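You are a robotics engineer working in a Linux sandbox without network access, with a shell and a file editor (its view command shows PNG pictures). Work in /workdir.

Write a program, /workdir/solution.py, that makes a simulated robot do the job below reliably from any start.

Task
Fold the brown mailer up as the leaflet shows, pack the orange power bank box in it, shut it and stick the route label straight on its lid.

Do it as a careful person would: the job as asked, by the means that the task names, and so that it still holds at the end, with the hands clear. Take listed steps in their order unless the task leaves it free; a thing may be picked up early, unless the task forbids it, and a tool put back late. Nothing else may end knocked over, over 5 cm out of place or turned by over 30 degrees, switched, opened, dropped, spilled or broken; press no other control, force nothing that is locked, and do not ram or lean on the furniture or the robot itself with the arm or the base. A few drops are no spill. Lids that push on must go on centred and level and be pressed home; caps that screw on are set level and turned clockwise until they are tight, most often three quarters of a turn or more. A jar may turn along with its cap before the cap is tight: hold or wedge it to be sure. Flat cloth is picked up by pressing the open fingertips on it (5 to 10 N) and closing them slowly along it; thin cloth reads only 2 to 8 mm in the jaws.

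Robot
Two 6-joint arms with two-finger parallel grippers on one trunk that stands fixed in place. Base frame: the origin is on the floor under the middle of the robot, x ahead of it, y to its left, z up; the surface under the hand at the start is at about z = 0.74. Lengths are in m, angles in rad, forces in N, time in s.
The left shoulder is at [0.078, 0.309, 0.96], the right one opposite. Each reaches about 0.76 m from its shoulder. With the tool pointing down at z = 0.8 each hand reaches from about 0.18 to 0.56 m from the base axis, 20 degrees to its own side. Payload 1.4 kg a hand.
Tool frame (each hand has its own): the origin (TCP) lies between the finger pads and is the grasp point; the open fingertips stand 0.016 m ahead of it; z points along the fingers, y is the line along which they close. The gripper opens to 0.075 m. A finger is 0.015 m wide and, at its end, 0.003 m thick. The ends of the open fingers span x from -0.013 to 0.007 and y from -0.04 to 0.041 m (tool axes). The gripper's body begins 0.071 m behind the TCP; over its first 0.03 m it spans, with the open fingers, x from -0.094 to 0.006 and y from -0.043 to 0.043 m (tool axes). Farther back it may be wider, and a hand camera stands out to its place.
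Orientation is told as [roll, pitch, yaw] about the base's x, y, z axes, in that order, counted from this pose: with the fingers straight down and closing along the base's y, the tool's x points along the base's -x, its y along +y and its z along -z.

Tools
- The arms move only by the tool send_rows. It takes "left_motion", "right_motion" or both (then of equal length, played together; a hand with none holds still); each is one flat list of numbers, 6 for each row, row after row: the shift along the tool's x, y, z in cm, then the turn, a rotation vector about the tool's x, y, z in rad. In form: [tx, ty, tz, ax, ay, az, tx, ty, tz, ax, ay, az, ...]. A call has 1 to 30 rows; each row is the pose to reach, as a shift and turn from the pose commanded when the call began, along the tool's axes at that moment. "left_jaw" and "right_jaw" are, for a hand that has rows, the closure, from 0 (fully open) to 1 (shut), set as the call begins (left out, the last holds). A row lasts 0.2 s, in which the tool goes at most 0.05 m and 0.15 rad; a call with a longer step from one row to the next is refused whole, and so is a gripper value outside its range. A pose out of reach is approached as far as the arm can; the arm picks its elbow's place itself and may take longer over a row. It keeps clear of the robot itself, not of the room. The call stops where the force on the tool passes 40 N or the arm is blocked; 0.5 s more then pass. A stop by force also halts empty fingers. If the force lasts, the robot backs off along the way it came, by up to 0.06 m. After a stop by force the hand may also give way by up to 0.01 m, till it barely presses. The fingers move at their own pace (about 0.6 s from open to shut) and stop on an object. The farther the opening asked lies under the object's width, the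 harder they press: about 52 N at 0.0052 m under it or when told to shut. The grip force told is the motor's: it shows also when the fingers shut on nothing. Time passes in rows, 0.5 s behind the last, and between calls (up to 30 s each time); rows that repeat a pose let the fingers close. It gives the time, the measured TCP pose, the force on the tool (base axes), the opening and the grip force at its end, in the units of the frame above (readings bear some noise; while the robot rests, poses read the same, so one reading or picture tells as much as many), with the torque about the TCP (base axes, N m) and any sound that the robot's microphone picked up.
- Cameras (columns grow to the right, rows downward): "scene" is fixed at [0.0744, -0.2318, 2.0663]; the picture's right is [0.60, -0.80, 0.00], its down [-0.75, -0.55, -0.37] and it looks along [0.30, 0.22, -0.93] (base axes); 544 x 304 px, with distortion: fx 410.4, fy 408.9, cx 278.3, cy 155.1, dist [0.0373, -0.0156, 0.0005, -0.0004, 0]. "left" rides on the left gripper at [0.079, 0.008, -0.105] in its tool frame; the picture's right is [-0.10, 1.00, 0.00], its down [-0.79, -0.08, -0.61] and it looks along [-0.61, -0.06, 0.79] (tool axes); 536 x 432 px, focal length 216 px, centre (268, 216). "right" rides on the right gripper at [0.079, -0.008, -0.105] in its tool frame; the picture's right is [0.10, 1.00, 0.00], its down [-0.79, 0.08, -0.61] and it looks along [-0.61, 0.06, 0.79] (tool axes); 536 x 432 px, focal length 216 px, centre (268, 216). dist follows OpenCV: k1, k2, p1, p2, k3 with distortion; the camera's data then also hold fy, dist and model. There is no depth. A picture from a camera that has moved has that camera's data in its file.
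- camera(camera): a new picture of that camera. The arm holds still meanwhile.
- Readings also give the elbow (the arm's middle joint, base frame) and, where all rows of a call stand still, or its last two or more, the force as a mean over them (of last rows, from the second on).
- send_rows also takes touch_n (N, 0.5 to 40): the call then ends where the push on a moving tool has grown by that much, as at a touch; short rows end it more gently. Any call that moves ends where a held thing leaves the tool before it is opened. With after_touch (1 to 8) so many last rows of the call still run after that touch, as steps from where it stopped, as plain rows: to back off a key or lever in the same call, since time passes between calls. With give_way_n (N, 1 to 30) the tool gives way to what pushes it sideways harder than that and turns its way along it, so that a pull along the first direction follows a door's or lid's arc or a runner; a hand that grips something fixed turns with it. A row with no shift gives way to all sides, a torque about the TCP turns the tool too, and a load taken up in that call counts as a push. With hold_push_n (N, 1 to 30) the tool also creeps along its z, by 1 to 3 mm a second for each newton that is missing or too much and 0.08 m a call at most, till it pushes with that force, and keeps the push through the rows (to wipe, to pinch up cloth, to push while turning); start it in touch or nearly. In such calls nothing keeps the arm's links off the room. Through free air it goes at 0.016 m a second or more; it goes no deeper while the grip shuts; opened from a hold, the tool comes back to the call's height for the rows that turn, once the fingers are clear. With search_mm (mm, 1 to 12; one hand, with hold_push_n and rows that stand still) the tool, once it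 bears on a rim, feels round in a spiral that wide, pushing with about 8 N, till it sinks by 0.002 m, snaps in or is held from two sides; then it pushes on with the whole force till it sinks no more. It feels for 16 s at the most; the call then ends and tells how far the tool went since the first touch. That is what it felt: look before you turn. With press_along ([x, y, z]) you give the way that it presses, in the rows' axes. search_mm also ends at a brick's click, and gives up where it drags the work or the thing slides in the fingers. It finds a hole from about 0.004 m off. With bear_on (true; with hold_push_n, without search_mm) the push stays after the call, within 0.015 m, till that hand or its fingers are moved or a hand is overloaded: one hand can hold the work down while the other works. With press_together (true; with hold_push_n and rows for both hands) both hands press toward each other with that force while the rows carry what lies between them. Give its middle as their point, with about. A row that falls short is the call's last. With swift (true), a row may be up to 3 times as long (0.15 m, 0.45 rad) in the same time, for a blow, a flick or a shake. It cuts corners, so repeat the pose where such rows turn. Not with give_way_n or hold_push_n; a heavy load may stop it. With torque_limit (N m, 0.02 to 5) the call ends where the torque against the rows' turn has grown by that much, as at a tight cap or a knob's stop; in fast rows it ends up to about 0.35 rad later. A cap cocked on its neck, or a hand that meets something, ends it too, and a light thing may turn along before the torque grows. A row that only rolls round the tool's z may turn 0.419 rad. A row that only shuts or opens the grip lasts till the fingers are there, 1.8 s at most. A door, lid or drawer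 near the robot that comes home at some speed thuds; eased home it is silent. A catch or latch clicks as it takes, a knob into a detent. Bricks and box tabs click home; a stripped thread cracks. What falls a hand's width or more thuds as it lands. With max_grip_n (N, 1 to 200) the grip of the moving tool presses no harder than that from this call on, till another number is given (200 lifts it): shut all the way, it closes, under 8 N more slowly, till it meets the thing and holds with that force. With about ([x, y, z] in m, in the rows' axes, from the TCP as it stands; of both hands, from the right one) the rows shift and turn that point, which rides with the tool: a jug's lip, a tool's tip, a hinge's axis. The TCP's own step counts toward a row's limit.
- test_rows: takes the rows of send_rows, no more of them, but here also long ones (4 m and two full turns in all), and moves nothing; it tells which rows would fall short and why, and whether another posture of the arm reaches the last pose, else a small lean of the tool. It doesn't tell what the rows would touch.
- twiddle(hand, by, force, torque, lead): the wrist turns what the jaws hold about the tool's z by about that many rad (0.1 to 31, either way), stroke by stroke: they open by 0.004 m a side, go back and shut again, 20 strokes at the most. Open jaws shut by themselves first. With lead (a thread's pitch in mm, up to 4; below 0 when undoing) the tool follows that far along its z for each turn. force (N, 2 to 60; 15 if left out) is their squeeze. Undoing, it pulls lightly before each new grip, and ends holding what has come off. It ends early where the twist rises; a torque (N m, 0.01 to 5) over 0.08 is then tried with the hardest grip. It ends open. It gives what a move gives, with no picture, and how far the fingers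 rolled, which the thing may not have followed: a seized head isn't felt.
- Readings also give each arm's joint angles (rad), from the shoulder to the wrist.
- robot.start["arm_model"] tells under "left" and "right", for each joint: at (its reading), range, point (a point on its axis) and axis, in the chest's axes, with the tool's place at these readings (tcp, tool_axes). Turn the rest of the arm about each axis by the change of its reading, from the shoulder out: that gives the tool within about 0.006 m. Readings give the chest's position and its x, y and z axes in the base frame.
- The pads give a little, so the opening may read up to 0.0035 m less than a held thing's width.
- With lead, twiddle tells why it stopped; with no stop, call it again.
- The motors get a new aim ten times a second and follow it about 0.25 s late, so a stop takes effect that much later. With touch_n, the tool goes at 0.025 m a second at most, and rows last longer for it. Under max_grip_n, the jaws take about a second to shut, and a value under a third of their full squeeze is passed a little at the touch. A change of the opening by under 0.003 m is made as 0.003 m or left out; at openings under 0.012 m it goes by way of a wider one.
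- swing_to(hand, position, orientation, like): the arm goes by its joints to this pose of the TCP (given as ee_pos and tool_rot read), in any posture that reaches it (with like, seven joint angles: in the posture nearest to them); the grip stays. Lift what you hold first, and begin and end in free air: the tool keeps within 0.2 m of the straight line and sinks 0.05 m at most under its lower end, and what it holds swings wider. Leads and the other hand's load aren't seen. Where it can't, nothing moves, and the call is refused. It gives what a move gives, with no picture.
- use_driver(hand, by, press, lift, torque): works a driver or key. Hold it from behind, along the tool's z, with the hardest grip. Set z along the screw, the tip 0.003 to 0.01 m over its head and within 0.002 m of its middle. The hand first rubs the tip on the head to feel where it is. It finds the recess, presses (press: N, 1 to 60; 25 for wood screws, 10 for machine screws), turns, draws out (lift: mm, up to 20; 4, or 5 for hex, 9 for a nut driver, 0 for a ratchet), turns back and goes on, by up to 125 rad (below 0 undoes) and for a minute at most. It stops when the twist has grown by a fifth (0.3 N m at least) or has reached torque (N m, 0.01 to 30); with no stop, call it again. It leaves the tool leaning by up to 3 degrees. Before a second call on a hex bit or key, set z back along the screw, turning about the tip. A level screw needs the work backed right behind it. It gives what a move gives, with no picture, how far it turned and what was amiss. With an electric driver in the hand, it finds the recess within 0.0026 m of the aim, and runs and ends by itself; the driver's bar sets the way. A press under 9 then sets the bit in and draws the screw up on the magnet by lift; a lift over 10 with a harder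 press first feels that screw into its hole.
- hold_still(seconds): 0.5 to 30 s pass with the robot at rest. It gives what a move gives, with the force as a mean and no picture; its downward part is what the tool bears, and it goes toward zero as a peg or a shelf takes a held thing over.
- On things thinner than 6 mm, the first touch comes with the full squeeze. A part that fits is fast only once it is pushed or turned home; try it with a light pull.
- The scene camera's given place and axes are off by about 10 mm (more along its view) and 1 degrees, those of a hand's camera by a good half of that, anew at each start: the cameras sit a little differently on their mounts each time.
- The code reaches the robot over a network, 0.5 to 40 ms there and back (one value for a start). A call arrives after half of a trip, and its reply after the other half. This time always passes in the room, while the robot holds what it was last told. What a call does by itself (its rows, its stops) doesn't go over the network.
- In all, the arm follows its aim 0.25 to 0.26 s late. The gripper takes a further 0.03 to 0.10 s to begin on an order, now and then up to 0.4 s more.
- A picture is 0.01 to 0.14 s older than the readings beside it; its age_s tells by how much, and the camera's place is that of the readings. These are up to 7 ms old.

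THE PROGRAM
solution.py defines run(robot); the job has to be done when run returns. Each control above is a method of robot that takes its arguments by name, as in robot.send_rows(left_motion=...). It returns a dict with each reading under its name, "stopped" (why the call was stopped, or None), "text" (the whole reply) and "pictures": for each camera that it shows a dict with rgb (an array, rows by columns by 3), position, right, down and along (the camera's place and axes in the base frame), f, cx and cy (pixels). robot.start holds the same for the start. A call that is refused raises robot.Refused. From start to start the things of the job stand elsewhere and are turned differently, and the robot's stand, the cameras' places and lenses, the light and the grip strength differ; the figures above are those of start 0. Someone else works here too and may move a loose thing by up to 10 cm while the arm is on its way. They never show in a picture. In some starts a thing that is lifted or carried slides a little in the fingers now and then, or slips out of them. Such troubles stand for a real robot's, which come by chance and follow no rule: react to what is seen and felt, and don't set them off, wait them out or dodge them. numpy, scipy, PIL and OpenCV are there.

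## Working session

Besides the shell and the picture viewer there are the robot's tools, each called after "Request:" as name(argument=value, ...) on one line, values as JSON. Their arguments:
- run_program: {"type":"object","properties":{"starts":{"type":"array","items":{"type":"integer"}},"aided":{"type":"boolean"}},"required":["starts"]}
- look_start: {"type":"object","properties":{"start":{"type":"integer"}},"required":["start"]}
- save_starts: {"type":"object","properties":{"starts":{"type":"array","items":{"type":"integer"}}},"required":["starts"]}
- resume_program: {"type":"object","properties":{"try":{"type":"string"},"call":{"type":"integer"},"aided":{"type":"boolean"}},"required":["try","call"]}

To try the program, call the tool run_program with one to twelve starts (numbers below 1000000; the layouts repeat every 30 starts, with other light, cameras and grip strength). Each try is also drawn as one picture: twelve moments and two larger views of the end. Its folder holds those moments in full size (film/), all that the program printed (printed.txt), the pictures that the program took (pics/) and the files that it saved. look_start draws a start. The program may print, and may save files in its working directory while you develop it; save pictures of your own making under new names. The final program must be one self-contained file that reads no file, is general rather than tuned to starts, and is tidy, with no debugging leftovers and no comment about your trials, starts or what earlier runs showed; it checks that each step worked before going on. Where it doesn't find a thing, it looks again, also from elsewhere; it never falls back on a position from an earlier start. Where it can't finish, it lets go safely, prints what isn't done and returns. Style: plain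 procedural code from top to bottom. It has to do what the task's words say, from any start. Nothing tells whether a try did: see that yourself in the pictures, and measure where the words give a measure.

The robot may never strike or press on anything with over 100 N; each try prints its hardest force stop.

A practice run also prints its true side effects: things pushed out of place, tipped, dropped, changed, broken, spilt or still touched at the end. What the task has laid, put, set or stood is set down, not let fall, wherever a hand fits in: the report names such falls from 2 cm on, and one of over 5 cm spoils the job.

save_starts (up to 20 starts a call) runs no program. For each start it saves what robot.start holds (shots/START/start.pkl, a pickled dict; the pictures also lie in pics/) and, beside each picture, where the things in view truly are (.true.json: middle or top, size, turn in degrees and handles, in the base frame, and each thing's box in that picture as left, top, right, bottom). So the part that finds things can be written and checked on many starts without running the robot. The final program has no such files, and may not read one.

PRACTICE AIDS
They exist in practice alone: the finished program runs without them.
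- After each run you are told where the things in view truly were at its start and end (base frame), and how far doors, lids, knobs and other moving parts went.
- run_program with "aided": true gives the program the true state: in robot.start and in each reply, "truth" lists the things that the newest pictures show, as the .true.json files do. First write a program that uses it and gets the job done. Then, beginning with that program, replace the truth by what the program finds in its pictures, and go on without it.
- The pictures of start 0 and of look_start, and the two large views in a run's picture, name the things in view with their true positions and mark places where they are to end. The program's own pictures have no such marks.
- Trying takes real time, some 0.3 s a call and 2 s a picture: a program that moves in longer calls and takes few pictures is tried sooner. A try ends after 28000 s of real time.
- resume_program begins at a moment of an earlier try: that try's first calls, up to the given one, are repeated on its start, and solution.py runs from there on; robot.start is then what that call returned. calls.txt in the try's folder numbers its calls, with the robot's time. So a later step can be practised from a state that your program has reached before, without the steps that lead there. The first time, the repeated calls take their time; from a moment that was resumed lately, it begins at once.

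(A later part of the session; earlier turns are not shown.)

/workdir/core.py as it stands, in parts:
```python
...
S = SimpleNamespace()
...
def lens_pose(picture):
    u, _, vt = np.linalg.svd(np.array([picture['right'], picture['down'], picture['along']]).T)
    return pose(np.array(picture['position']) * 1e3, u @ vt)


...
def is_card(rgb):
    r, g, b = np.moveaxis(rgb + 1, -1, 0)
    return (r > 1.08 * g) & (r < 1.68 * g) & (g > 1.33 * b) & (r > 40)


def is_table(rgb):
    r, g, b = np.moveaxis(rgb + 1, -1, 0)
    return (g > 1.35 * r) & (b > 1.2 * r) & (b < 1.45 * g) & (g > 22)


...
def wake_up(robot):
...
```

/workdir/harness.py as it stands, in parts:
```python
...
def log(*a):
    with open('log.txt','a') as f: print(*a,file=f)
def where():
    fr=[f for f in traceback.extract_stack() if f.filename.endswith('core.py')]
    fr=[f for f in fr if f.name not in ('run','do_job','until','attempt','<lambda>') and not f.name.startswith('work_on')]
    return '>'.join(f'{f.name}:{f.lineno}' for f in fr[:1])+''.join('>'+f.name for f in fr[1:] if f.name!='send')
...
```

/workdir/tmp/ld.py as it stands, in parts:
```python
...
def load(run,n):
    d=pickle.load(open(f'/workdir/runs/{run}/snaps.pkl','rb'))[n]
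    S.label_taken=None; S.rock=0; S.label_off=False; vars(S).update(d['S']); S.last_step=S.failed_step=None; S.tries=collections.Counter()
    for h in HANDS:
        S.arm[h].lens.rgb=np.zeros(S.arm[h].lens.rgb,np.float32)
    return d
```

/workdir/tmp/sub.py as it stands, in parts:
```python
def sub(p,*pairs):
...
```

```bash
cd /workdir && cat src/f_calibrate.py src/g_observe.py src/n_run.py
```

```text
# ---------------------------------------------------------------- calibrating the arms on the flat blank

FINGERTIPS = np.array([[5.5, -39.4, 16], [5.5, 39.4, 16]])     # the corners that the hand's camera sees
ZERO_SPREAD = np.array([8, 12, 12, 60, 30, 50]) * 1e-3
RIGID = np.full(6 + len(FLAT), 1e-5)


def wake_up(robot):
    S.robot, S.arm, S.things, S.fixed, S.clicks, S.failures = robot, {}, {}, {}, 0, 0
    S.tries, S.rock = collections.Counter(), 0
    S.scene = lens_pose(robot.start['pictures']['scene'])
    S.mailer = mailer(pose([0, 0, -1e4]), FLAT)
    for hand in HANDS:
        S.arm[hand] = SimpleNamespace(foot=FOOT[hand], zero=np.zeros(6), sag=SAG, friction=FRICTION, load=NO_LOAD,
                                      busy=False, lost=False, mishaps=np.zeros((0, 6)))
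    take_readings(robot.start)
    for hand in HANDS:
        arm, picture = S.arm[hand], robot.start['pictures'][hand]
        arm.mount = arm.given_mount = inverse(told_pose(hand, arm.read)) @ lens_pose(picture)
        arm.lens = view_of(picture, hand, arm.mount)
        restart_from_readings(hand)
        arm.lost, arm.parking = True, parking(hand)


def view_from(hand, T):
    """The geometry of the view that a hand's camera has at a tool pose."""
    return SimpleNamespace(**{**vars(S.arm[hand].lens), 'T': T @ S.arm[hand].mount})


def viewing_postures(hand, count):
    """Postures, as unlike as may be, from which the hand's camera sees much of the blank."""
    random = np.random.default_rng(1)
    n = 3000
    tilt, bearing, roll = 45 * np.sqrt(random.random(n)), random.uniform(0, 360, n), random.uniform(0, 360, n)
    R = turn(Z, bearing) @ turn(Y, tilt) @ turn(Z, roll) @ DOWN
    middle = apply(S.mailer.box, [0, 50, 0])
    T = pose(middle + random.uniform([-220, -250, 95], [120, 250, 190], (n, 3)), R)
    q = posture(hand, T)
    camera = T @ S.arm[hand].mount
    usable = (joint_margin(q) > 0.15) & (q[:, 2] > 0.75)
    usable &= (unit(middle - camera[:, :3, 3]) * (camera[:, :3, :3] @ unit([0, -0.3, 1]))).sum(1) > cos(27)
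    q = q[usable]
    q = q[clearance(hand, q, OPEN, obstacles()) > 35]
    if len(q) < count:
        raise Failed(f'the {hand} hand cannot look at the blank')
    scaled, chosen = q * [1.5, 0.7, 0.7, 1, 1.5, 1], [q[:, 5].argmin()]
    while len(chosen) < count:
        chosen.append(np.linalg.norm(scaled[:, None] - scaled[chosen], axis=2).min(1).argmax())
    return sorted(q[chosen], key=lambda p: p[5])


def find_fingertips(hand, views):
    """The pixels of the open fingertips: the ends of what never shows card in the hand's pictures."""
    warmth = np.max([blurred(view.rgb[..., 0] - view.rgb[..., 2], 0.7) for view in views], 0)
    tips = []
    for guess in project(view_from(hand, np.eye(4)), FINGERTIPS)[0]:
        grid = guess + np.stack(np.meshgrid(np.arange(-40, 40, 0.25), np.arange(-35, 45, 0.25)), -1)
        patch = sample(warmth, grid)
        _, parts = cv2.connectedComponents((patch < 0.55 * np.percentile(patch, 70) + 5).astype(np.uint8))
        finger = parts == np.bincount(parts[-1], weights=parts[-1] > 0).argmax()
        rows, columns = np.nonzero(finger)
        end = rows < rows.min() + 8
        if rows.min() == 0 or not 8 < end.sum() / 4 < 80:
            return None
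        tips.append([grid[0, 0, 0] + columns[end].mean() / 4, grid[rows.min(), 0, 1]])
    return np.array(tips)


def solve_calibration(sightings, tips, blank):
    """Find the arms' errors, the cameras' mounts and the blank's pose that explain all the sightings; give the misfit.

    With the tool down in front of its shoulder, an arm reads its position nearly right, whatever its errors.
    """
    trusted = {hand: pose(np.array([[300, 300, 800], [450, 300, 800], [350, 300, 950]]) * [1, -SIDE[hand], 1], DOWN)
               for hand in HANDS}

    def unpack(x):
        for hand, part in zip(HANDS, x[3:].reshape(2, -1)):
            arm = S.arm[hand]
            arm.zero, arm.sag = part[:6] * ZERO_SPREAD, SAG * (1 + 0.2 * part[6:12])
            arm.mount = nudged(arm.given_mount, part[12:18] * spreads(7, 1))
            arm.foot = nudged(FOOT[hand], part[18:] * spreads([20, 10, 10], [0.2, 0.4, 0]) - [0, 0, 0, 0, 0.015, 0])
        return on_table(*(blank[:2, 3] + 25 * x[:2]), yaw_of(blank) + 1.5 * x[2])

    def misses(x):
        box, parts = unpack(x), [x]
        for hand in HANDS:
            q = motor_angles(hand, trusted[hand])
            parts.append((forward(hand, q + misreading(hand, q)) - trusted[hand])[:, :3, 3].ravel() / 3)
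            own = [s for s in sightings if s.view.camera == hand]
            if own:
                read = np.array([s.read for s in own])
                tools = forward(hand, read + misreading(hand, read) - BACKLASH * np.array([s.heading for s in own]))
                cameras = blank @ inverse(box) @ tools @ S.arm[hand].mount
                parts += [s.whiten @ difference(camera, s.view.T) for s, camera in zip(own, cameras)]
            if tips.get(hand) is not None:
                parts.append((project(view_from(hand, np.eye(4)), FINGERTIPS)[0] - tips[hand]).ravel() * 1.5)
        return np.concatenate(parts)

    result = least_squares(misses, np.zeros(51), loss='soft_l1', f_scale=2, max_nfev=20)
    S.mailer = mailer(unpack(result.x), FLAT)
    for hand in HANDS:
        S.arm[hand].q = S.arm[hand].aim + misreading(hand, S.arm[hand].aim)
    return np.sqrt(np.mean(np.minimum(result.fun ** 2, 16)))


def locate_camera(view, found, blank, spread, reaches):
    """Correct a view's pose so that the blank, which it shows at `found`, lies at `blank`."""
    view.T = view.guess = blank @ inverse(found) @ view.T
    return fit_mailer([view], mailer(blank, FLAT), RIGID, [spread], reaches)


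def sight_blank(hand, blank):
    """Where the hand's camera is, told by the blank's outline; None if that is not plain to see."""
    wait(0.5)
    arm, view = S.arm[hand], look(hand)
    found, _ = search_mailer(view, S.mailer, [(64, 8, 8, 4)])
    fit = locate_camera(view, found, blank, spreads(25, 7), (20, 14, 10, 6, 4, 3, 3))
    excess = np.sign(arm.lead) * (arm.aim + arm.lead - arm.read - trailing(hand, arm.aim, arm.lead))
    if fit.count < 70 or fit.share < 0.85 or np.abs(excess).max() > 0.04:
        return None
    covariance = fit.covariance[-6:, -6:] + np.diag(spreads(0.7, 0.15) ** 2)
    return SimpleNamespace(view=view, read=arm.read, heading=np.sign(arm.lead), excess=excess,
                           whiten=np.linalg.inv(np.linalg.cholesky(covariance)))


def calibrate():
    """Show the blank to each hand's camera from many sides, then place the scene camera by it too."""
    survey()
    blank, sightings, tips = S.mailer.box, [], {}
    for hand in HANDS:
        for q in viewing_postures(hand, 10):
            travel(hand, q, OPEN)
            sighting = sight_blank(hand, blank)
            if sighting:
                sightings.append(sighting)
                if len(sightings) % 3 == 1:
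                    solve_calibration(sightings, tips, blank)
        own = [s for s in sightings if s.view.camera == hand]
        if len(own) < 5:
            raise Failed(f'the {hand} camera did not see the blank well')
        tips[hand] = find_fingertips(hand, [s.view for s in own])
        S.arm[hand].friction = S.arm[hand].friction + 0.75 * np.median([s.excess for s in own], 0)
        park(hand)
    view = look('scene')
    found = find_blank(view)
    if found is None or np.abs(difference(found, blank) / spreads(7, 2)).max() > 1:
        raise Failed('the blank was moved')
    if solve_calibration(sightings, tips, blank) > 1.6:
        raise Failed('the sightings of the blank do not agree')
    locate_camera(view, found, S.mailer.box, spreads(10, 1), (6, 4, 3, 3, 3))
    S.scene = view.T
    survey()
    find_table_ends()


# ---------------------------------------------------------------- looking round

def looks_at(hand, target, near, far, lowest, highest=85):
    """Random postures, well clear of everything, in which the hand's camera looks at a point from between two distances."""
    random, n = np.random.default_rng(2), 2500
    bearing, rise = random.uniform(0, 360, (n, 1)), random.uniform(lowest, highest, (n, 1))
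    out = cos(rise) * (cos(bearing) * X + sin(bearing) * Y) + sin(rise) * Z
    lens = pointing(random.normal(0, 0.1, (n, 3)) - out, X + 0.01 * Y, random.uniform(0, 360, (n, 1))) @ turn(X, -15)
    q = posture(hand, pose(target + out * random.uniform(near, far, (n, 1)), lens) @ inverse(S.arm[hand].mount))
    q = q[(joint_margin(q) > 0.1) & (q[:, 2] > 0.6)]
    return q[clearance(hand, q, OPEN, obstacles() + blocks_of(S.mailer)) > 32]


def park_free_hands():
    for hand in HANDS:
        if not S.arm[hand].busy:
            park(hand)


def find(finder, what):
    """Find a thing in the scene picture; failing that with the free hands parked, and then from their cameras."""
    tours = [(hand, out) for out in (450, 130, 300) for hand in HANDS if not S.arm[hand].busy]
    for camera, out in 2 * [('scene', None)] + tours:
        if camera != 'scene':
            for q in looks_at(camera, np.array([450, -out * SIDE[camera], TABLE]), 340, 460, 55)[S.failures % 3:][:1]:
                travel(camera, q)
        found = finder(look(camera))
        if found is not None:
            return found
        park_free_hands()
    raise Failed(f'{what} is not to be seen')


def survey():
    """Find everything on the table."""
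    for hand in HANDS:
        park(hand, OPEN)
    S.edges = find(find_table, 'the table')
    S.things['leaflet'] = (find(find_leaflet, 'the leaflet') @ LEAFLET_AT, LEAFLET)
    S.things['feeder'] = (find(find_feeder, 'the label feeder') @ FEEDER_AT, FEEDER)
    S.mailer = mailer(find(find_blank, 'the mailer'), FLAT)
    S.things['bank'] = (find(find_bank, 'the power bank box'), BANK)


def find_table_ends():
    """The scene camera may not show the whole length of the table, so let the parked hands look too."""
    for hand in HANDS:
        seen = find_table(look(hand), 2000)
        if seen is not None:
            S.edges[:, 1] = min(S.edges[0, 1], seen[0, 1]), max(S.edges[1, 1], seen[1, 1])


def hidden(eye, points, balls):
    rays = points - eye
    shares = np.clip((balls[0] - eye) @ rays.T / (rays ** 2).sum(1), 0, 1)
    return (np.linalg.norm(eye + shares[..., None] * rays - balls[0][:, None], axis=-1) < balls[1][:, None]).any(0)


def doubt_left(hand, q, m, spread):
    """How unsure the mailer's pose and creases would still be after a picture from a posture."""
    view, own = view_from(hand, forward(hand, q)), arm_balls(hand, q, S.arm[hand].gap)
    eye, edges = view.T[:3, 3], visible_edges(view, m, slice(None, None, 2))
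    seen = ~hidden(eye, edges.points, (own[0][:18], own[1][:18] + 3)) & ~hidden(eye, edges.points, balls_now(OTHER[hand]))
    backed = edges.clear & table_behind(eye, edges.points - eye)
    camera, rates = edge_rates(view, edges, m)
    J = np.c_[rates, camera]
    information = (J.T * seen * np.where(backed, 1, 0.04)) @ J + np.diag(np.r_[spread, spreads(1.3, 0.3)] ** -2.0)
    return np.sqrt(np.diag(np.linalg.inv(information)))[:len(spread)]


def take_best_view(hands, m, doubts, highest=85):
    """Bring one of some hands to where its camera tells most about the creases that are in doubt."""
    spread, names = mailer_spread(2.5, 1, doubts), [name for name in doubts if doubts[name] > 4]
    target = np.mean([(m.poses[name] @ MIDDLE[name])[:3, 3] for name in names], 0)
    wanted = [5 + NAMES.index(name) for name in names]

    def cost(choice):
        hand, q = choice
        return np.log(1 + doubt_left(hand, q, m, spread)[wanted] ** 2).mean() + 0.12 * np.linalg.norm(q - S.arm[hand].q)

    choices = [(hand, q) for hand in hands if not S.arm[hand].busy
               for q in looks_at(hand, target, 170, 330, 12, highest)[:70 // len(hands)]]
    for hand, q in sorted(choices, key=cost)[:3]:
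        try:
            return travel(hand, q)
        except Failed:
            continue


def shows_mailer(hand):
    view = view_from(hand, tool_pose(hand))
    return visible_edges(view, S.mailer, slice(None, None, 2)).clear.sum() > 25 and pixel_size(view, S.mailer.box) < 2


def best_fit(views, m, shift, doubts, guesses):
    spread = mailer_spread(shift, shift / 2.5, doubts)
    fits = [track_mailer(views, folded(m, guess | S.fixed), spread) for guess in ({}, *guesses)]
    if 4 < m.folds['back'] < 33:
        spread = np.maximum(spread, np.r_[spreads([0, 0, 4], [3, 3, 0]), mailer_spread(0, 0, {'back': 4})[6:]])
        fits.append(track_mailer(views, rocked(m, S.rock if S.rock > 3 else m.folds['back']), spread))
    return max(fits, key=lambda fit: fit.score)


def observe(folds=None, shift=2.5, eyes=(), guesses=()):
    """Find the mailer anew. `folds` gives the expected angle and its doubt for creases that have changed.

    One of the hands in `eyes` first goes to where it sees those creases best. `guesses` are other likely angles.
    """
    folds = {name: (angle, 3) for name, angle in S.mailer.folds.items() if abs(angle) > 3} | (folds or {})
    m = S.mailer = folded(S.mailer, {name: angle for name, (angle, _) in folds.items()} | S.fixed)
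    doubts = {name: doubt for name, (_, doubt) in folds.items() if name not in S.fixed}
    for widen in (1, 2, 3):
        if eyes and widen == 3:
            park_free_hands()
        if eyes and widen != 2 and max(doubts.values(), default=0) > 4:
            take_best_view(eyes, m, doubts)
        views = [look('scene')] + [look(hand) for hand in HANDS if shows_mailer(hand)]
        if widen > 1:
            m = moved(m, search_mailer(views[0], m, [(130, 10, 42, 6), (8, 2, 6, 2)])[0])
            doubts |= {name: max(doubts.get(name, 0), 7) for name in ('lid', 'tuck') if name not in S.fixed}
        fit = best_fit(views, m, shift, {name: doubt * widen for name, doubt in doubts.items()}, guesses)
        if fit.count > 60 and fit.misfit < 0.03 * widen:
            S.mailer, S.rock = folded(levelled(fit.mailer), S.fixed), -np.degrees(fit.mailer.box[2, 1])
            return
    raise Failed('the mailer does not look as expected')


def sprung(folds):
    """Roughly where creases spring back to from some angles."""
    return {name: 0.6 * angle for name, angle in folds.items()}


def make_room(hand, ways):
    """Park the other hand, if it is free and in the way."""
    other = OTHER[hand]
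    if not S.arm[other].busy and gap_between(stance_at(hand, ways, OPEN), stance_now(other)) < 32:
        park(other)


def reach(hand, ways, gap):
    """Travel to the first of some waypoints."""
    make_room(hand, ways)
    travel(hand, posture(hand, pose_of(ways[0])), gap)
    return ways


def approach(hand, ways_for, gap):
    """Travel to the first of the waypoints that ways_for(mailer) gives, look again from there, and give them anew."""
    before = reach(hand, ways_for(S.mailer), gap)
    observe()
    ways = ways_for(S.mailer)
    if np.linalg.norm(ways[0].p - before[0].p) > 20:
        raise Failed('the mailer was moved')
    return ways


def grasp(hand, force, least, most):
    """Shut the jaws, and check by their opening that they hold what they should."""
    set_jaws(hand, 0, force)
    wait(0.5)
    if not least < S.arm[hand].gap < most:
        raise Failed(f'the {hand} hand got no proper grip')
    S.arm[hand].busy = True


def let_go(hand, gap=30, back=50):
    if S.arm[hand].push.any():
        move({hand: [shifted(way_now(hand))]})
    set_jaws(hand, gap, 200)
    S.arm[hand].busy, S.arm[hand].load = False, NO_LOAD
    move({hand: [shifted(way_now(hand), back=back)]}, 80)


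def back_off(hand):
    """Let go of what a hand holds, and draw it back. The power bank box is set down first; the label is kept."""
    arm, blocks = S.arm[hand], obstacles() + blocks_of(S.mailer)
    if hand == 'right' and S.label_taken:
        return
    if len(arm.load) and 44 < arm.gap < 54:
        put_bank_back(hand)
    move({hand: [shifted(way_now(hand))]})
    set_jaws(hand, min(OPEN, arm.gap + 20) * (arm.gap > 1), 200)
    arm.busy, arm.load = False, NO_LOAD
    if clearance(hand, arm.q, arm.gap, blocks) < 25:
        retreats = [shifted(way_now(hand), up * Z - SIDE[hand] * out * Y, back) for up, out, back in
                    ((12, 0, 45), (45, 0, 15), (10, 40, 25), (50, 0, 0), (5, 50, 0), (20, 0, 15))]
        q = posture(hand, np.array([pose_of(w) for w in retreats]))
        own = stance(hand, q, motor_aims(hand, q), arm.gap)
        rooms = np.minimum.reduce([300 * joint_margin(q), gap_to_body(own), gap_between(own, stance_now(OTHER[hand]))])
        retreat = [retreats[np.argmax(np.nan_to_num(rooms, nan=-300).clip(max=4))]]
        if gap_to_blocks(balls_now(OTHER[hand]), blocks) > 15:
            make_room(hand, retreat)
        move({hand: retreat}, 60)


def with_both_hands(action):
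    """Do something with each hand; one that cannot tries again after the other."""
    waiting = sorted(HANDS, key=lambda hand: S.arm[hand].busy)
    for _ in range(4):
        if waiting:
            try:
                action(waiting[0])
                del waiting[0]
            except Failed as reason:
                print(f'{action.__name__} went wrong: {reason}')
                waiting.reverse()


def attempt(step, *arguments):
    """Run one step; if it goes wrong, back off and see how things stand.

    A step notes in S.unsure the creases that it has begun to work on, with the angles that they are to take.
    """
    S.last_step, S.failed_step, S.unsure = step, None, {}
    S.tries[step] += 1
    try:
        step(*arguments)
    except Failed as reason:
        print(f'{step.__name__} went wrong: {reason}')
        S.failed_step, S.failures = step, S.failures + 1
        with_both_hands(back_off)
        take_stock()
        with_both_hands(park)
        take_stock()


def take_stock():
    folds = {name: (S.mailer.folds[name], 6) for name in ('front', 'back', 'lid', 'tuck')}
    folds |= {name: (angle, 16) for name, angle in S.unsure.items()}
    try:
        observe(folds, 10, HANDS, [S.mailer.folds, sprung(S.unsure)])
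    except Failed as reason:
        print(reason)
    if 'bank' not in S.things and not S.packed:
        S.things['bank'] = (find(find_bank, 'the power bank box'), BANK)
# ---------------------------------------------------------------- the job

def measure_up():
    for _ in range(3):
        try:
            return calibrate()
        except Failed as reason:
            print('Measuring up went wrong:', reason)
    raise Failed('the arms could not be calibrated')


def until(done, work, most, what):
    """Work on one stage of the job, a step at a time, till it is seen to be done."""
    S.last_step = S.failed_step = None
    for _ in range(most):
        if done():
            return
        work()
    if not done():
        raise Failed(what)


def fold_walls():
    until(bank_is_clear, lambda: attempt(park_bank), 5, 'the power bank box is in the way')
    until(lambda: S.mailer.folds['back'] > 86, work_on_walls, 34, 'the front and back walls are not up')


def fold_sides():
    for mark in '-+':
        until(lambda: 'inner' + mark in S.fixed, lambda: work_on_side(mark), 20, 'a side wall is not rolled in')
        if S.arm['right'].busy:
            attempt(let_go, 'right', 30, 55)


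def pack_and_shut():
    until(lambda: 'lid' in S.fixed, work_on_lid, 16, 'the mailer is not packed and shut')


def label_lid():
    until(lambda: S.labelled, lambda: attempt(lay_label if S.label_taken else take_label), 8, 'the label is not on the lid')
    until(lambda: S.label_off, lambda: attempt(rub_label), 2, 'the label is not seen to be stuck on the lid')
    print('The label lies %.0f mm and %.0f degrees off its place.' % S.label_off)
    if S.label_off[0] > 12 or S.label_off[1] > 6:
        raise Failed('the label is not straight in its place')


def do_job():
    fold_walls()
    fold_sides()
    pack_and_shut()
    label_lid()


def run(robot):
    wake_up(robot)
    S.packed = S.label_taken = S.labelled = S.label_off = False
    try:
        measure_up()
        do_job()
        print('Done.')
    except Failed as reason:
        print('Not done:', reason)
    if S.label_taken:
        attempt(put_label_back)
    with_both_hands(back_off)
    with_both_hands(park)
```

```bash
cd /workdir && cat tmp/ld.py tmp/reg.py tmp/cmp.py; cat > tmp/t_col3.py <<'E'
import sys,pickle,json,glob,numpy as np
sys.path.insert(0,'/workdir')
from core import *
import harness
class R: pass
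r=R(); r.start=pickle.load(open('shots/0/start.pkl','rb')); wake_up(r)
np.set_printoptions(precision=2,suppress=True,linewidth=200)
for f in sorted(glob.glob('runs/10[05]*/pics.pkl')):
    P=pickle.load(open(f,'rb'))['pics']
    for cam in ('scene','left','right'):
        rows=[]
        for p in [p for p in P if p['camera']==cam][::3]:
            rgb=cv2.imdecode(p['picture']['rgb'],1).astype(np.float32)
            tb=rgb[is_table(rgb)]; cd=rgb[is_card(rgb)]
            if len(tb)<3000 or len(cd)<300: continue
            rows.append(np.r_[np.median(tb,0),np.percentile(cd,75,axis=0)])
        if rows:
            a=np.array(rows); print(f[5:-9],cam,len(a),'tab g',np.percentile(a[:,1],[5,50,95]),'g/r',np.percentile(a[:,1]/a[:,0],[5,50,95]),'card',np.median(a[:,3:],0),'b',np.percentile(a[:,5],[5,95]))
E
python tmp/t_col3.py
```

```text
import sys,pickle,os
os.environ['OMP_NUM_THREADS']='1'
sys.path.insert(0,'/workdir')
import core,harness
from core import *
from harness import I
def load(run,n):
    d=pickle.load(open(f'/workdir/runs/{run}/snaps.pkl','rb'))[n]
    S.label_taken=None; S.rock=0; S.label_off=False; vars(S).update(d['S']); S.last_step=S.failed_step=None; S.tries=collections.Counter()
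    for h in HANDS:
        S.arm[h].lens.rgb=np.zeros(S.arm[h].lens.rgb,np.float32)
    return d
"""reg.py old|new run... : replay the recorded tracker inputs"""
import sys,importlib,pickle,os,collections
os.environ['OMP_NUM_THREADS']='1'
sys.path[:0]=['/workdir','/workdir/tmp']
import numpy as np,cv2
C=importlib.import_module({'old':'core_099','new':'core'}.get(sys.argv[1],sys.argv[1]))
import harness
out=[]
for run in sys.argv[2:]:
    sn=pickle.load(open(f'/workdir/runs/{run}/snaps.pkl','rb')); d=pickle.load(open(f'/workdir/runs/{run}/pics.pkl','rb')); P={p['n']:p for p in d['pics']}
    G=collections.defaultdict(list)
    for o in d['obs']: G[o['n']].append(o)
    for n,os_ in G.items():
        if not [k for k in sn if k<=n]: continue
        vars(C.S).update(sn[max(k for k in sn if k<=n)]['S'])
        ps=[P[k] for k in range(n-os_[0]['count']+1,n+1)]
        if not (os_[0]['spread'][6:]>4).any(): continue
        vs=[C.view_of(dict(p['picture'],rgb=cv2.imdecode(p['picture']['rgb'],1)),p['camera'],p['T']) for p in ps]
        def one(o):
            f=C.track_mailer(vs,C.mailer(o['box'],o['folds']),o['spread']); return 30*f.count+sum(C.cover(v,f.mailer) for v in vs),f
        f=max(map(one,os_),key=lambda x:x[0])[1]; t=harness.true_mailer(ps[-1]['truth'])
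        for k,s in zip(C.NAMES[1:],os_[0]['spread'][6:]):
            if s>4 and 'brown mailer '+harness.TN[k] in ps[-1]['fresh']|ps[0]['fresh']: out.append((run,n,k,t.folds[k],f.mailer.folds[k]))
pickle.dump(out,open(f'/workdir/tmp/reg_{sys.argv[1]}.pkl','wb'))
import pickle,numpy as np,sys
a=pickle.load(open('reg_old.pkl','rb')); b=pickle.load(open('reg_new.pkl','rb'))
ea=np.array([abs(x[3]-x[4]) for x in a]); eb=np.array([abs(x[3]-x[4]) for x in b])
print(len(a),'mean',ea.mean().round(2),eb.mean().round(2),'>8:',(ea>8).sum(),(eb>8).sum(),'>15',(ea>15).sum(),(eb>15).sum())
for x,y,p,q in zip(a,b,ea,eb):
    if q>8 and (q>p+3 or q>12): print(x[0],x[1],x[2],'true %.0f old %.0f new %.0f'%(x[3],x[4],y[4]))
100_start138 scene 33 tab g [96. 97. 99.] g/r [2.09 2.13 2.18] card [171. 155. 105.] b [104. 111.]
100_start138 left 30 tab g [73.45 86.   96.55] g/r [1.84 1.93 2.03] card [184.5 155.5 102. ] b [ 53.6 116.1]
100_start138 right 20 tab g [ 84.9 103.  114.1] g/r [1.93 1.97 2.13] card [204.5 168.5 111.5] b [ 96.5  127.05]
100_start139 scene 20 tab g [94.95 96.5  97.05] g/r [2.04 2.06 2.09] card [166.5  143.5   94.25] b [ 90.9 103. ]
100_start139 left 21 tab g [73. 84. 94.] g/r [1.82 1.89 2.05] card [178. 149.  90.] b [ 61. 102.]
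100_start139 right 13 tab g [71.6 80.  92.4] g/r [1.94 2.02 2.18] card [168. 139.  84.] b [ 73.8 100.6]
100_start144 scene 21 tab g [113. 114. 116.] g/r [2.09 2.11 2.13] card [210. 178. 105.] b [ 70. 126.]
100_start144 left 22 tab g [ 81.3  98.  111. ] g/r [1.87 2.   2.17] card [192.5 163.   97.5] b [ 60.3 119.9]
100_start144 right 14 tab g [ 80.3   98.   112.45] g/r [1.93 2.08 2.26] card [172.5 139.5  83.5] b [ 57.95 118.8 ]
100_start145 scene 26 tab g [93. 95. 96.] g/r [2.09 2.11 2.14] card [160.  138.   95.5] b [ 86.5 112. ]
100_start145 left 24 tab g [63.05 78.5  87.85] g/r [1.84 2.05 2.16] card [155.5 129.5  83.5] b [ 55.15 105.7 ]
100_start145 right 18 tab g [77.85 85.   97.  ] g/r [1.97 2.07 2.17] card [158.5 131.   82.5] b [ 73.   115.15]
100_start146 scene 20 tab g [85.95 87.   88.  ] g/r [1.89 1.91 1.93] card [192. 173. 122.] b [121. 122.]
100_start146 left 20 tab g [74.7 84.5 94.7] g/r [1.81 1.95 2.13] card [187.5 150.   96. ] b [ 56.95 110.05]
100_start146 right 16 tab g [65.25 79.   92.  ] g/r [1.86 1.95 2.07] card [171.5 137.   86.5] b [65.75 97.25]
100_start147 scene 8 tab g [144.7 147.  147. ] g/r [1.97 1.99 1.99] card [229. 198. 131.] b [128.35 141.65]
100_start147 left 12 tab g [ 87.    97.5  106.35] g/r [1.87 1.96 2.07] card [202.5 168.  103.5] b [ 91.85 116.4 ]
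100_start147 right 11 tab g [ 95.5 107.  114.5] g/r [1.82 1.88 2.01] card [225. 181. 112.] b [107. 130.]
100_start148 scene 20 tab g [105. 105. 106.] g/r [1.96 1.98 2.  ] card [186. 172. 115.] b [115. 116.]
100_start148 left 21 tab g [ 73.  87. 106.] g/r [1.72 1.77 1.85] card [203. 156.  92.] b [ 63. 113.]
100_start148 right 14 tab g [ 72.3   88.5  102.45] g/r [1.97 2.11 2.31] card [165.5 134.5  80.5] b [ 72.2 102.4]
100_start149 scene 20 tab g [ 99.9 101.  102. ] g/r [2.   2.02 2.04] card [205. 187. 131.] b [130.95 131.05]
100_start149 left 18 tab g [ 77.7   91.5  113.15] g/r [1.82 1.92 2.11] card [183.5 152.5  99.5] b [ 68.2  131.75]
100_start149 right 16 tab g [79.75 91.   99.25] g/r [1.87 1.97 2.05] card [193.5 157.   99. ] b [ 78. 119.]
105_start103 scene 11 tab g [119. 122. 123.] g/r [2.02 2.02 2.05] card [226. 200. 129.] b [122. 134.]
105_start103 left 11 tab g [101. 109. 113.] g/r [1.8  1.88 1.98] card [220. 187. 119.] b [107. 125.]
105_start103 right 10 tab g [ 92.9 114.5 124. ] g/r [1.97 2.04 2.14] card [226.5 196.5 126.5] b [109.8 134. ]
105_start108 scene 22 tab g [113. 115. 119.] g/r [1.83 1.93 1.98] card [224. 200. 134.] b [128.05 150.95]
105_start108 left 21 tab g [ 85. 103. 116.] g/r [1.81 1.9  2.  ] card [196. 165. 104.] b [ 69. 148.]
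105_start108 right 19 tab g [ 94.4 108.  123.1] g/r [1.82 1.91 2.06] card [212. 172. 108.] b [ 74.1 136.6]
105_start138 scene 22 tab g [96. 98. 99.] g/r [2.11 2.13 2.18] card [171. 155. 105.] b [104. 111.]
105_start138 left 19 tab g [73.5 86.  95.8] g/r [1.89 1.97 2.12] card [172. 144.  93.] b [ 57.1 119. ]
105_start138 right 19 tab g [ 87.8 103.  114.2] g/r [1.92 1.98 2.1 ] card [206. 168. 104.] b [ 90.7 133. ]
105_start145 scene 22 tab g [93.05 95.   95.95] g/r [2.09 2.11 2.14] card [158.5  136.5   94.25] b [ 78.3 112. ]
105_start145 left 23 tab g [67.1 75.  89.1] g/r [1.85 2.06 2.22] card [158. 129.  87.] b [ 53.  100.8]
105_start145 right 16 tab g [ 78.    85.   101.75] g/r [1.9 2.1 2.2] card [164.  134.5  84. ] b [ 58.25 117.5 ]
105_start147 scene 7 tab g [145.2 148.  148. ] g/r [1.95 1.95 1.97] card [251. 216. 142.] b [141. 142.]
105_start147 left 12 tab g [ 85.2   94.5  101.35] g/r [1.83 1.94 2.05] card [190.  159.   99.5] b [ 89.95 110.8 ]
105_start147 right 11 tab g [ 90.5 106.  117. ] g/r [1.86 1.91 2.02] card [224. 180. 111.] b [103.5 132. ]
105_start163 scene 20 tab g [106.8 108.  109. ] g/r [1.83 1.85 1.86] card [207. 189. 126.] b [125.   127.05]
105_start163 left 19 tab g [ 79.6  94.  106. ] g/r [1.62 1.78 1.89] card [199. 154.  93.] b [ 42.7 113.1]
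105_start163 right 16 tab g [ 86.75  98.5  110.  ] g/r [1.77 1.9  1.97] card [196.  163.5 104. ] b [ 75.25 116.5 ]
105_start186 scene 19 tab g [ 87.8 107.  109.1] g/r [2.   2.02 2.06] card [175. 155. 104.] b [ 96.95 106.4 ]
105_start186 left 19 tab g [ 76.1  99.  110. ] g/r [1.86 2.06 2.2 ] card [184. 162.  95.] b [ 58.6 114.3]
105_start186 right 14 tab g [72.65 81.   90.1 ] g/r [1.97 2.05 2.16] card [161.5 132.   80. ] b [64.3 97. ]
105_start500009 scene 21 tab g [ 99. 101. 102.] g/r [2.02 2.04 2.06] card [179. 159. 101.] b [100. 107.]
105_start500009 left 18 tab g [ 74.5   89.5  121.15] g/r [1.9  2.   2.21] card [188. 159. 101.] b [ 65.35 117.8 ]
105_start500009 right 17 tab g [ 84.4  94.  102.8] g/r [1.89 1.98 2.15] card [192. 157.  93.] b [ 61.  108.2]
```

```bash
cd /workdir && cat >> tmp/t_col2.py <<'E'
al=[(cam,)+x for cam,rs in rows.items() for x in rs if x[1][0]<250]
C=np.log(np.array([x[2] for x in al])); T=np.log(np.array([x[3] for x in al]))
for nm,y,x in (('r/g',C[:,0]-C[:,1],T[:,0]-T[:,1]),('b/g',C[:,2]-C[:,1],T[:,2]-T[:,1])):
    for A in (np.c_[x-x.mean(),np.ones(len(x))],np.c_[x-x.mean(),np.ones(len(x)),T[:,1]-T[:,1].mean()]):
        k=np.linalg.lstsq(A,y,rcond=None)[0]; res=y-A@k+k[1]
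        print(nm,k,np.exp(x.mean()),'sd',y.std().round(3),res.std().round(3),np.exp(np.percentile(res,[0,1,3,50,97,99,100])))
E
python tmp/t_col2.py | tail -4
```

```text
r/g [0.43 0.18] 0.5000852 sd 0.034 0.027 [1.08 1.13 1.14 1.2  1.25 1.27 1.3 ]
r/g [ 0.6   0.18 -0.19] 0.5000852 sd 0.034 0.017 [1.14 1.15 1.16 1.2  1.24 1.25 1.27]
b/g [ 0.99 -0.48] 0.9478994 sd 0.04 0.022 [0.59 0.59 0.6  0.62 0.65 0.66 0.67]
b/g [ 0.99 -0.48  0.14] 0.9478994 sd 0.04 0.015 [0.6  0.6  0.6  0.62 0.64 0.65 0.65]
```

```bash
cd /workdir && cp core.py tmp/core_105.py && cp -r src tmp/src_105 && PYTHONPATH=tmp python - <<'E'
from sub import sub
sub('d_',('''def view_of(picture, camera, T):
    return SimpleNamespace(camera=camera, T=T, guess=T, rgb=np.asarray(picture['rgb'], np.float32),
''','''def colour_gains(picture):
    """Gains for red, green and blue that take out a camera's cast and exposure, going by the table's colour."""
    rgb = np.asarray(picture['rgb'], np.float32)
    table = rgb[is_table(rgb)]
    return (np.array([52, 104, 98]) / np.median(table, 0)) ** [0.6, 0.8, 0.95] if len(table) > 3000 else np.ones(3)


def balanced(raw, gains):
    """A picture's colours, evened out. What is clipped in red or green, and is not white, gets the card's hue."""
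    r, g, b = np.moveaxis(raw * gains, -1, 0)
    g = np.where((raw[..., 1] > 248) & (raw[..., 2] < 243) & (b < 160), np.maximum(g, 1.55 * b), g)
    return np.dstack([np.where(raw[..., 0] > 250, np.maximum(r, 1.2 * g), r), g, b]).astype(np.float32)


def view_of(picture, camera, T):
    return SimpleNamespace(camera=camera, T=T, guess=T, rgb=balanced(np.asarray(picture['rgb']), S.gains[camera]),
'''))
sub('f_',("""    S.scene = lens_pose(robot.start['pictures']['scene'])
""","""    S.scene = lens_pose(robot.start['pictures']['scene'])
    S.gains = {camera: colour_gains(picture) for camera, picture in robot.start['pictures'].items()}
"""))
E
python build.py && cat tmp/t_side.py tmp/t_bank.py tmp/t_lab.py; cat harness.py | head -150
```

```text
# finders on saved starts with side cameras
import sys,pickle,json,numpy as np
sys.path.insert(0,'/workdir')
from core import *
class R: pass
for d in sys.argv[1:]:
    r=R(); r.start=pickle.load(open(f'shots/{d}/start.pkl','rb')); wake_up(r)
    tr=json.load(open(f'shots/{d}/pics/000_scene.true.json'))
    v=view_of(r.start['pictures']['scene'],'scene',S.scene)
    S.table=find_table(v); S.edges = GRID[S.table].min(0)[:2], GRID[S.table].max(0)[:2]
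    f=lambda T: None if T is None else (T[:2,3].round().tolist(),round(float(yaw_of(T))))
    L=find_leaflet(v); F=find_feeder(v); B=find_blank(v)
    if L is not None: S.things['leaflet']=(L@LEAFLET_AT,LEAFLET)
    if F is not None: S.things['feeder']=(F@FEEDER_AT,FEEDER)
    if B is not None: S.mailer=mailer(B,FLAT)
    K=find_bank(v)
    print(d,np.r_[S.edges],'leaf',f(L),'label',f(F),'blank',f(B),'bank',f(K))
    print("    ",[(t["name"][:12],t.get("middle") or t.get("top"),t.get("turn")) for t in (tr if isinstance(tr,list) else tr["things"])])
# whole-table find_bank on pictures of earlier runs: error against the truth, and score
import sys,pickle,glob,numpy as np
sys.path.insert(0,'/workdir/tmp')
from ld import *
import cv2
rng=np.random.default_rng(0)
last=[0]
so=core.search_outline
def spy(*a):
    r=so(*a); last[0]=max(last[0],r[1]); return r
core.search_outline=spy
rows=[]
for run in sys.argv[1:]:
    try: snaps=pickle.load(open(f'/workdir/runs/{run}/snaps.pkl','rb')); P=pickle.load(open(f'/workdir/runs/{run}/pics.pkl','rb'))['pics']
    except Exception as e: continue
    ns=sorted(snaps)
    if not ns: continue
    P=[p for p in P if p['n']>=ns[0]-3 and abs(p['truth']['orange power bank box']['centre'][2]-0.755)<0.002]
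    pick=[p for p in P if 'bank' in p['where'] or 'find' in p['where']][:8]+[P[i] for i in rng.choice(len(P),min(8,len(P)),replace=False)]
    for p in pick:
        n=max([k for k in ns if k<=p['n']] or ns[:1]); load(run,n)
        S.mailer=harness.true_mailer(p['truth'])
        pic=dict(p['picture']); pic['rgb']=cv2.imdecode(pic['rgb'],1)
        v=view_of(pic,p['camera'],p['T']); t=p['truth']['orange power bank box']; c=np.array(t['centre'])*1e3
        last[0]=-1; T=core.find_bank(v)
        vis='orange power bank box' in p['fresh']
        px=project(v,c)[0]; inside=(px>10).all() and (px<np.array(v.rgb.shape[1::-1])-10).all()
        e=None if T is None else np.linalg.norm(T[:2,3]-c[:2])
        rows.append((run,p['n'],p['camera'],vis and inside,last[0],e))
import collections
good=[r for r in rows if r[5] is not None and r[5]<15]; bad=[r for r in rows if r[5] is not None and r[5]>=15]; miss=[r for r in rows if r[5] is None and r[3]]
print(len(rows),'good',len(good),np.percentile([r[4] for r in good],[0,5,10,25,50]).round(2).tolist())
print('false',len(bad)); [print('  ',r[:4],'%.2f %.0f'%r[4:]) for r in bad]
print('missed',len(miss)); [print('  ',r[:3],'%.2f'%r[4]) for r in miss]
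print('weak'); [print('  ',r[:4],'%.2f %.0f'%r[4:]) for r in good if r[4]<.62]
import sys,glob; sys.path.insert(0,'/workdir/tmp')
from ld import *
import core_099 as old
rng=np.random.default_rng(0)
for run in sorted(glob.glob('/workdir/runs/09[3-9]_start*')):
    try: P=pickle.load(open(run+'/pics.pkl','rb'))['pics']
    except Exception: continue
    out=[]
    for p in P:
        w=p['where']
        if not (('see_label' in w) or w.endswith('take_label>look') or 'find_feeder' in w): continue
        v=view_of(dict(p['picture'],rgb=cv2.imdecode(p['picture']['rgb'],1)),p['camera'],p['T'])
        t=p['truth'].get('route label')
        if t is None: continue
        yaw=t['yaw']; c=np.array(t['centre'])*1e3
        if 'rub_label' in w: near=harness.true_mailer(p['truth']).box@ON_LID; true=pose(c,turn(Z,yaw))
        elif 'aim_label' in w: near=true=pose(c,turn(Z,yaw)@turn(X,-t['tilt']))
        else: near=true=pose(c,turn(Z,yaw))
        near=nudged(near,np.r_[rng.uniform(-6,6,2),0,0,0,rng.uniform(-.07,.07)]); s=f"{p['n']}{w.split('>')[1][0]}"
        for f in (old.find_label,find_label):
            r=f(v,near,[(21,3,15,3),(3,.5,3,.5)])
            if r is None: s+=' None'
            else: d=inverse(true)@r; s+=' '+I([*d[:2,3],yaw_of(d)])
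        out.append(s)
    if out: print(run[-12:],' | '.join(out))
"""dev only: logs against the truth, snapshots for resume"""
import pickle,glob,copy,sys,time,os,traceback,io
import core
from core import *
np.set_printoptions(precision=0,suppress=True,linewidth=200)
TN={'front':'front wall','back':'back wall','lid':'lid','tuck':'tuck flap'}
for m,s in (('+','right '),('-','left ')):
    for a,b in (('front ear','front ear'),('back ear','back ear'),('outer','outer wall'),('top','wall top'),('inner','inner wall'),('wing','lid wing')): TN[a+m]=s+b
def short(k): return (''.join(w[0] for w in k.split()) if ' ' in k else k[:2])+(k[-1] if k[-1] in '+-' else '')
def true_mailer(T):
    t=T['brown mailer']; return mailer(on_table(*np.array(t['centre'][:2])*1e3,t['yaw']),{k:T.get('brown mailer '+TN[k],{}).get('now',0.) for k in NAMES[1:]})
def I(a): return '('+','.join('%.0f'%v for v in np.ravel(a))+')'
D=SimpleNamespace(n=0,t=0,truth={},fresh=set(),pics=[],snaps={},last={},box=None,obs=[],moves=[],dry=False,stop=None)
def log(*a):
    with open('log.txt','a') as f: print(*a,file=f)
def where():
    fr=[f for f in traceback.extract_stack() if f.filename.endswith('core.py')]
    fr=[f for f in fr if f.name not in ('run','do_job','until','attempt','<lambda>') and not f.name.startswith('work_on')]
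    return '>'.join(f'{f.name}:{f.lineno}' for f in fr[:1])+''.join('>'+f.name for f in fr[1:] if f.name!='send')
def changes():
    if 'brown mailer' not in D.truth: return ''
    m=true_mailer(D.truth); out=[f'{short(k)}={v:.0f}' for k,v in m.folds.items() if abs(v-D.last.get(k,0))>1.5 and not D.last.update({k:v})]
    if D.box is None: D.box=m.box
    d=inverse(D.box)@m.box
    if np.abs(d[:2,3]).max()>2 or abs(yaw_of(d))>1.5: out.append('box'+I([*d[:2,3],yaw_of(d)])); D.box=m.box
    t=D.truth['brown mailer']
    if t['tilt']>1: out.append('tilt%d'%t['tilt'])
    for k,name in (('orange power bank box','bank'),('route label','label')):
        if k in D.truth:
            t=D.truth[k]; v=np.r_[np.array(t['centre'])*1e3,t['yaw'],t['tilt']]
            if np.abs(v-D.last.get(k,0)).max()>2.5: out.append(name+I(v)); D.last[k]=v
    return ' '.join(out)
class Spy:
    def __init__(s,rb): s.rb=rb; s.start=rb.start; s.Refused=rb.Refused; s.take(rb.start)
    def take(s,r):
        if r.get('truth'): D.fresh={t['name'] for t in r['truth']}
        for t in r.get('truth',[]): D.truth[t['name']]=t
        D.t=r.get('t',D.t)
    def __getattr__(s,name):
        def f(**k):
            r=getattr(s.rb,name)(**k); D.n+=name!='test_rows'; s.take(r); notes=[l[:400 if 'out of reach' in l else 120] for l in r.get('text','').split('\n') if re.search('heard|out of reach|stopped',l)]
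            hs=[h for h in HANDS if h+'_motion' in k]; tips=[]
            for h in hs:
                arm=S.arm[h]; keep=arm.read; arm.read=np.array(r[h+'_joint angles'])[JOINTS]
                if 'brown mailer' in D.truth: tips.append(h[0]+I(apply(inverse(true_mailer(D.truth).box)@tool_pose(h),TIP))+'e'+I(apply(tool_pose(h),TIP)-apply(forward(h,arm.q),TIP))+'g%.0f/%.0f'%(r[h+'_finger_gap']*1e3,r[h+'_finger_force'])+(' F'+I(r[h+'_contact_force']) if np.linalg.norm(r[h+'_contact_force'])>22 else ''))
                D.moves.append(dict(n=D.n,hand=h,aim=arm.aim.copy(),lead=np.copy(arm.lead),read=arm.read,push=arm.push,where=where(),rows=len(k[h+'_motion'])//6,stop=r['stopped'])); L=np.abs(arm.aim+arm.lead-arm.read)
                if L.max()>.1 and tips: tips[-1]+=' L%d:%.0f'%(L.argmax(),L.max()*100)
                arm.read=keep
            c=changes()
            if name!='camera' or c: log(' ',D.n,where(),*tips,c,*notes)
            if name=='camera':
                c=k['camera']; p=dict(r['pictures'][c]); p['rgb']=cv2.imencode('.png',np.asarray(p['rgb']))[1]
                D.pics.append(dict(n=D.n,camera=c,picture=p,T=S.scene if c=='scene' else tool_pose(c)@S.arm[c].mount,truth=copy.deepcopy(D.truth),fresh=set(D.fresh),where=where()))
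            return r
        return f
def state():
    d={k:v for k,v in vars(S).items() if k not in ('robot','last_step','failed_step','tries')}; d['arm']={h:SimpleNamespace(**{k:v for k,v in vars(a).items() if k!='lens'}) for h,a in S.arm.items()}
    for h,a in S.arm.items(): d['arm'][h].lens=SimpleNamespace(**{k:v for k,v in vars(a.lens).items()}); d['arm'][h].lens.rgb=a.lens.rgb.shape
    return copy.deepcopy(d)
def snap(): D.snaps[D.n]=dict(S=state(),truth=copy.deepcopy(D.truth),t=D.t)
def save(): pickle.dump(D.snaps,open('snaps.pkl','wb')); pickle.dump(D.moves,open('moves.pkl','wb')); pickle.dump(dict(pics=D.pics,obs=D.obs),open('pics.pkl','wb'))
def wrap_fn(name,make): setattr(core,name,make(getattr(core,name)))
def errors():
    if 'brown mailer' not in D.truth: return ''
    t=true_mailer(D.truth); d=inverse(t.box)@S.mailer.box
    return 'err'+I([*d[:2,3],yaw_of(d)])+' '+' '.join(f"{short(k)}{v:.0f}/{S.mailer.folds[k]:.0f}"+('' if 'brown mailer '+TN[k] in D.fresh else '?') for k,v in t.folds.items() if abs(v-S.mailer.folds[k])>3.5 or k=='front' and v<30)
class Stop(Exception): pass
def _attempt(f):
    def g(step,*a):
        if D.stop and D.stop(step.__name__,a): raise Stop()
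        snap(); log('==',D.n,step.__name__,*[I([*x[:2,3],yaw_of(x)]) if np.ndim(x) else x for x in a],'at',I([*S.mailer.box[:2,3],yaw_of(S.mailer.box)]),'t=%.0f cpu=%.0f'%(D.t,time.process_time())); f(step,*a)
    return g
def _observe(f):
    def g(*a,**k):
        n=D.n
        try: f(*a,**k)
        finally: log('  obs',D.n,''.join(p['camera'][0] for p in D.pics if p['n']>n),errors())
    return g
def _track(f):
    def g(views,m,spread):
        r=f(views,m,spread); D.obs.append(dict(n=D.n,count=len(views),box=m.box,folds=m.folds,spread=spread,fit=(r.mailer.box,r.mailer.folds)))
        mf=[misfit(v,r.mailer) for v in views]
        if max(mf)>.02 or r.count<80: log('    fit',r.count,np.round(mf,3).tolist())
        return r
    return g
def _agreed(f):
    def g(p):
        os_=p.options if isinstance(p.options,tuple) else [p.options]
        log('    plan %.0f'%p.room,*[f'{k}={v:.0f}' for o in os_ for k,v in (o if isinstance(o,dict) else {'_':o}).items()]); return f(p)
    return g
def _solve(f):
    def g(s,t,b):
        r=f(s,t,b)
        if len(t)==2 and r>1.1: pickle.dump((s,t,b,S.arm),open('badcal.pkl','wb'))
        if len(t)==2: log('    calibration',len(s),[v is not None for v in t.values()],'misfit %.2f'%r,errors())
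        return r
    return g
def _print(*a): print(D.n,*a); log('!!',D.n,*a)
def install():
    for n,w in (('attempt',_attempt),('observe',_observe),('track_mailer',_track),('agreed',_agreed),('solve_calibration',_solve)): wrap_fn(n,w)
    core.print=_print
def stages(first):
    fs=[core.fold_walls,core.fold_sides,core.pack_and_shut,core.label_lid]
    return lambda: [f() for f in fs[first:]]
def main(robot,res=None,stop=None,job=None):
    install(); D.stop=stop; spy=Spy(robot)
    try:
        if not res: core.run(spy)
        else:
            d=pickle.load(open(f'/workdir/runs/{res[0]}/snaps.pkl','rb'))[res[1]]; D.n=res[1]; now=dict(D.truth); D.truth={**d['truth'],**now}
            st=pickle.load(open('/workdir/shots/%d/start.pkl'%(int(res[0].split('start')[1])%30),'rb'))
            S.label_taken=None; S.rock=0; S.label_off=False; vars(S).update(d['S']); S.robot=spy; S.last_step=S.failed_step=None; S.tries=collections.Counter(); S.clicks=0
            for h in HANDS: vars(S.arm[h]).setdefault('mishaps',np.zeros((0,6))); vars(S.arm[h]).setdefault('parking',np.array([-.9,.05,1.74,1.36,1.57,-.36]))
            for h in HANDS:
                if hasattr(S.arm[h],'lens'): S.arm[h].lens.rgb=np.zeros(S.arm[h].lens.rgb,np.float32)
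                else: S.arm[h].lens=view_of(st['pictures'][h],h,S.arm[h].mount)
            if 'fixed' not in d['S']:
                S.fixed={}
                for mk,v in S.locked.items():
                    if v: note_locked(mk)
                if S.mailer.folds['lid']>77: S.fixed|={'lid': 90.5, 'tuck': 88, 'wing+': 90, 'wing-': 90}
                S.mailer=folded(S.mailer,S.fixed)
            old={h:S.arm[h].read for h in HANDS}; take_readings(robot.start); log('resumed: joints differ %.0f'%(max(np.abs(old[h]-S.arm[h].read).max() for h in HANDS)*1e3),errors())
            try: (job or core.do_job)(); print('Done.')
            except Failed as e: _print('Not done:',e)
    except Stop: snap(); log('== stop',D.n,'t=%.0f cpu=%.0f'%(D.t,time.process_time()))
    finally:
        snap(); save(); log('end',D.n,'t=%.0f cpu=%.0f'%(D.t,time.process_time()))
        os.system('cp /workdir/core.py .')
```

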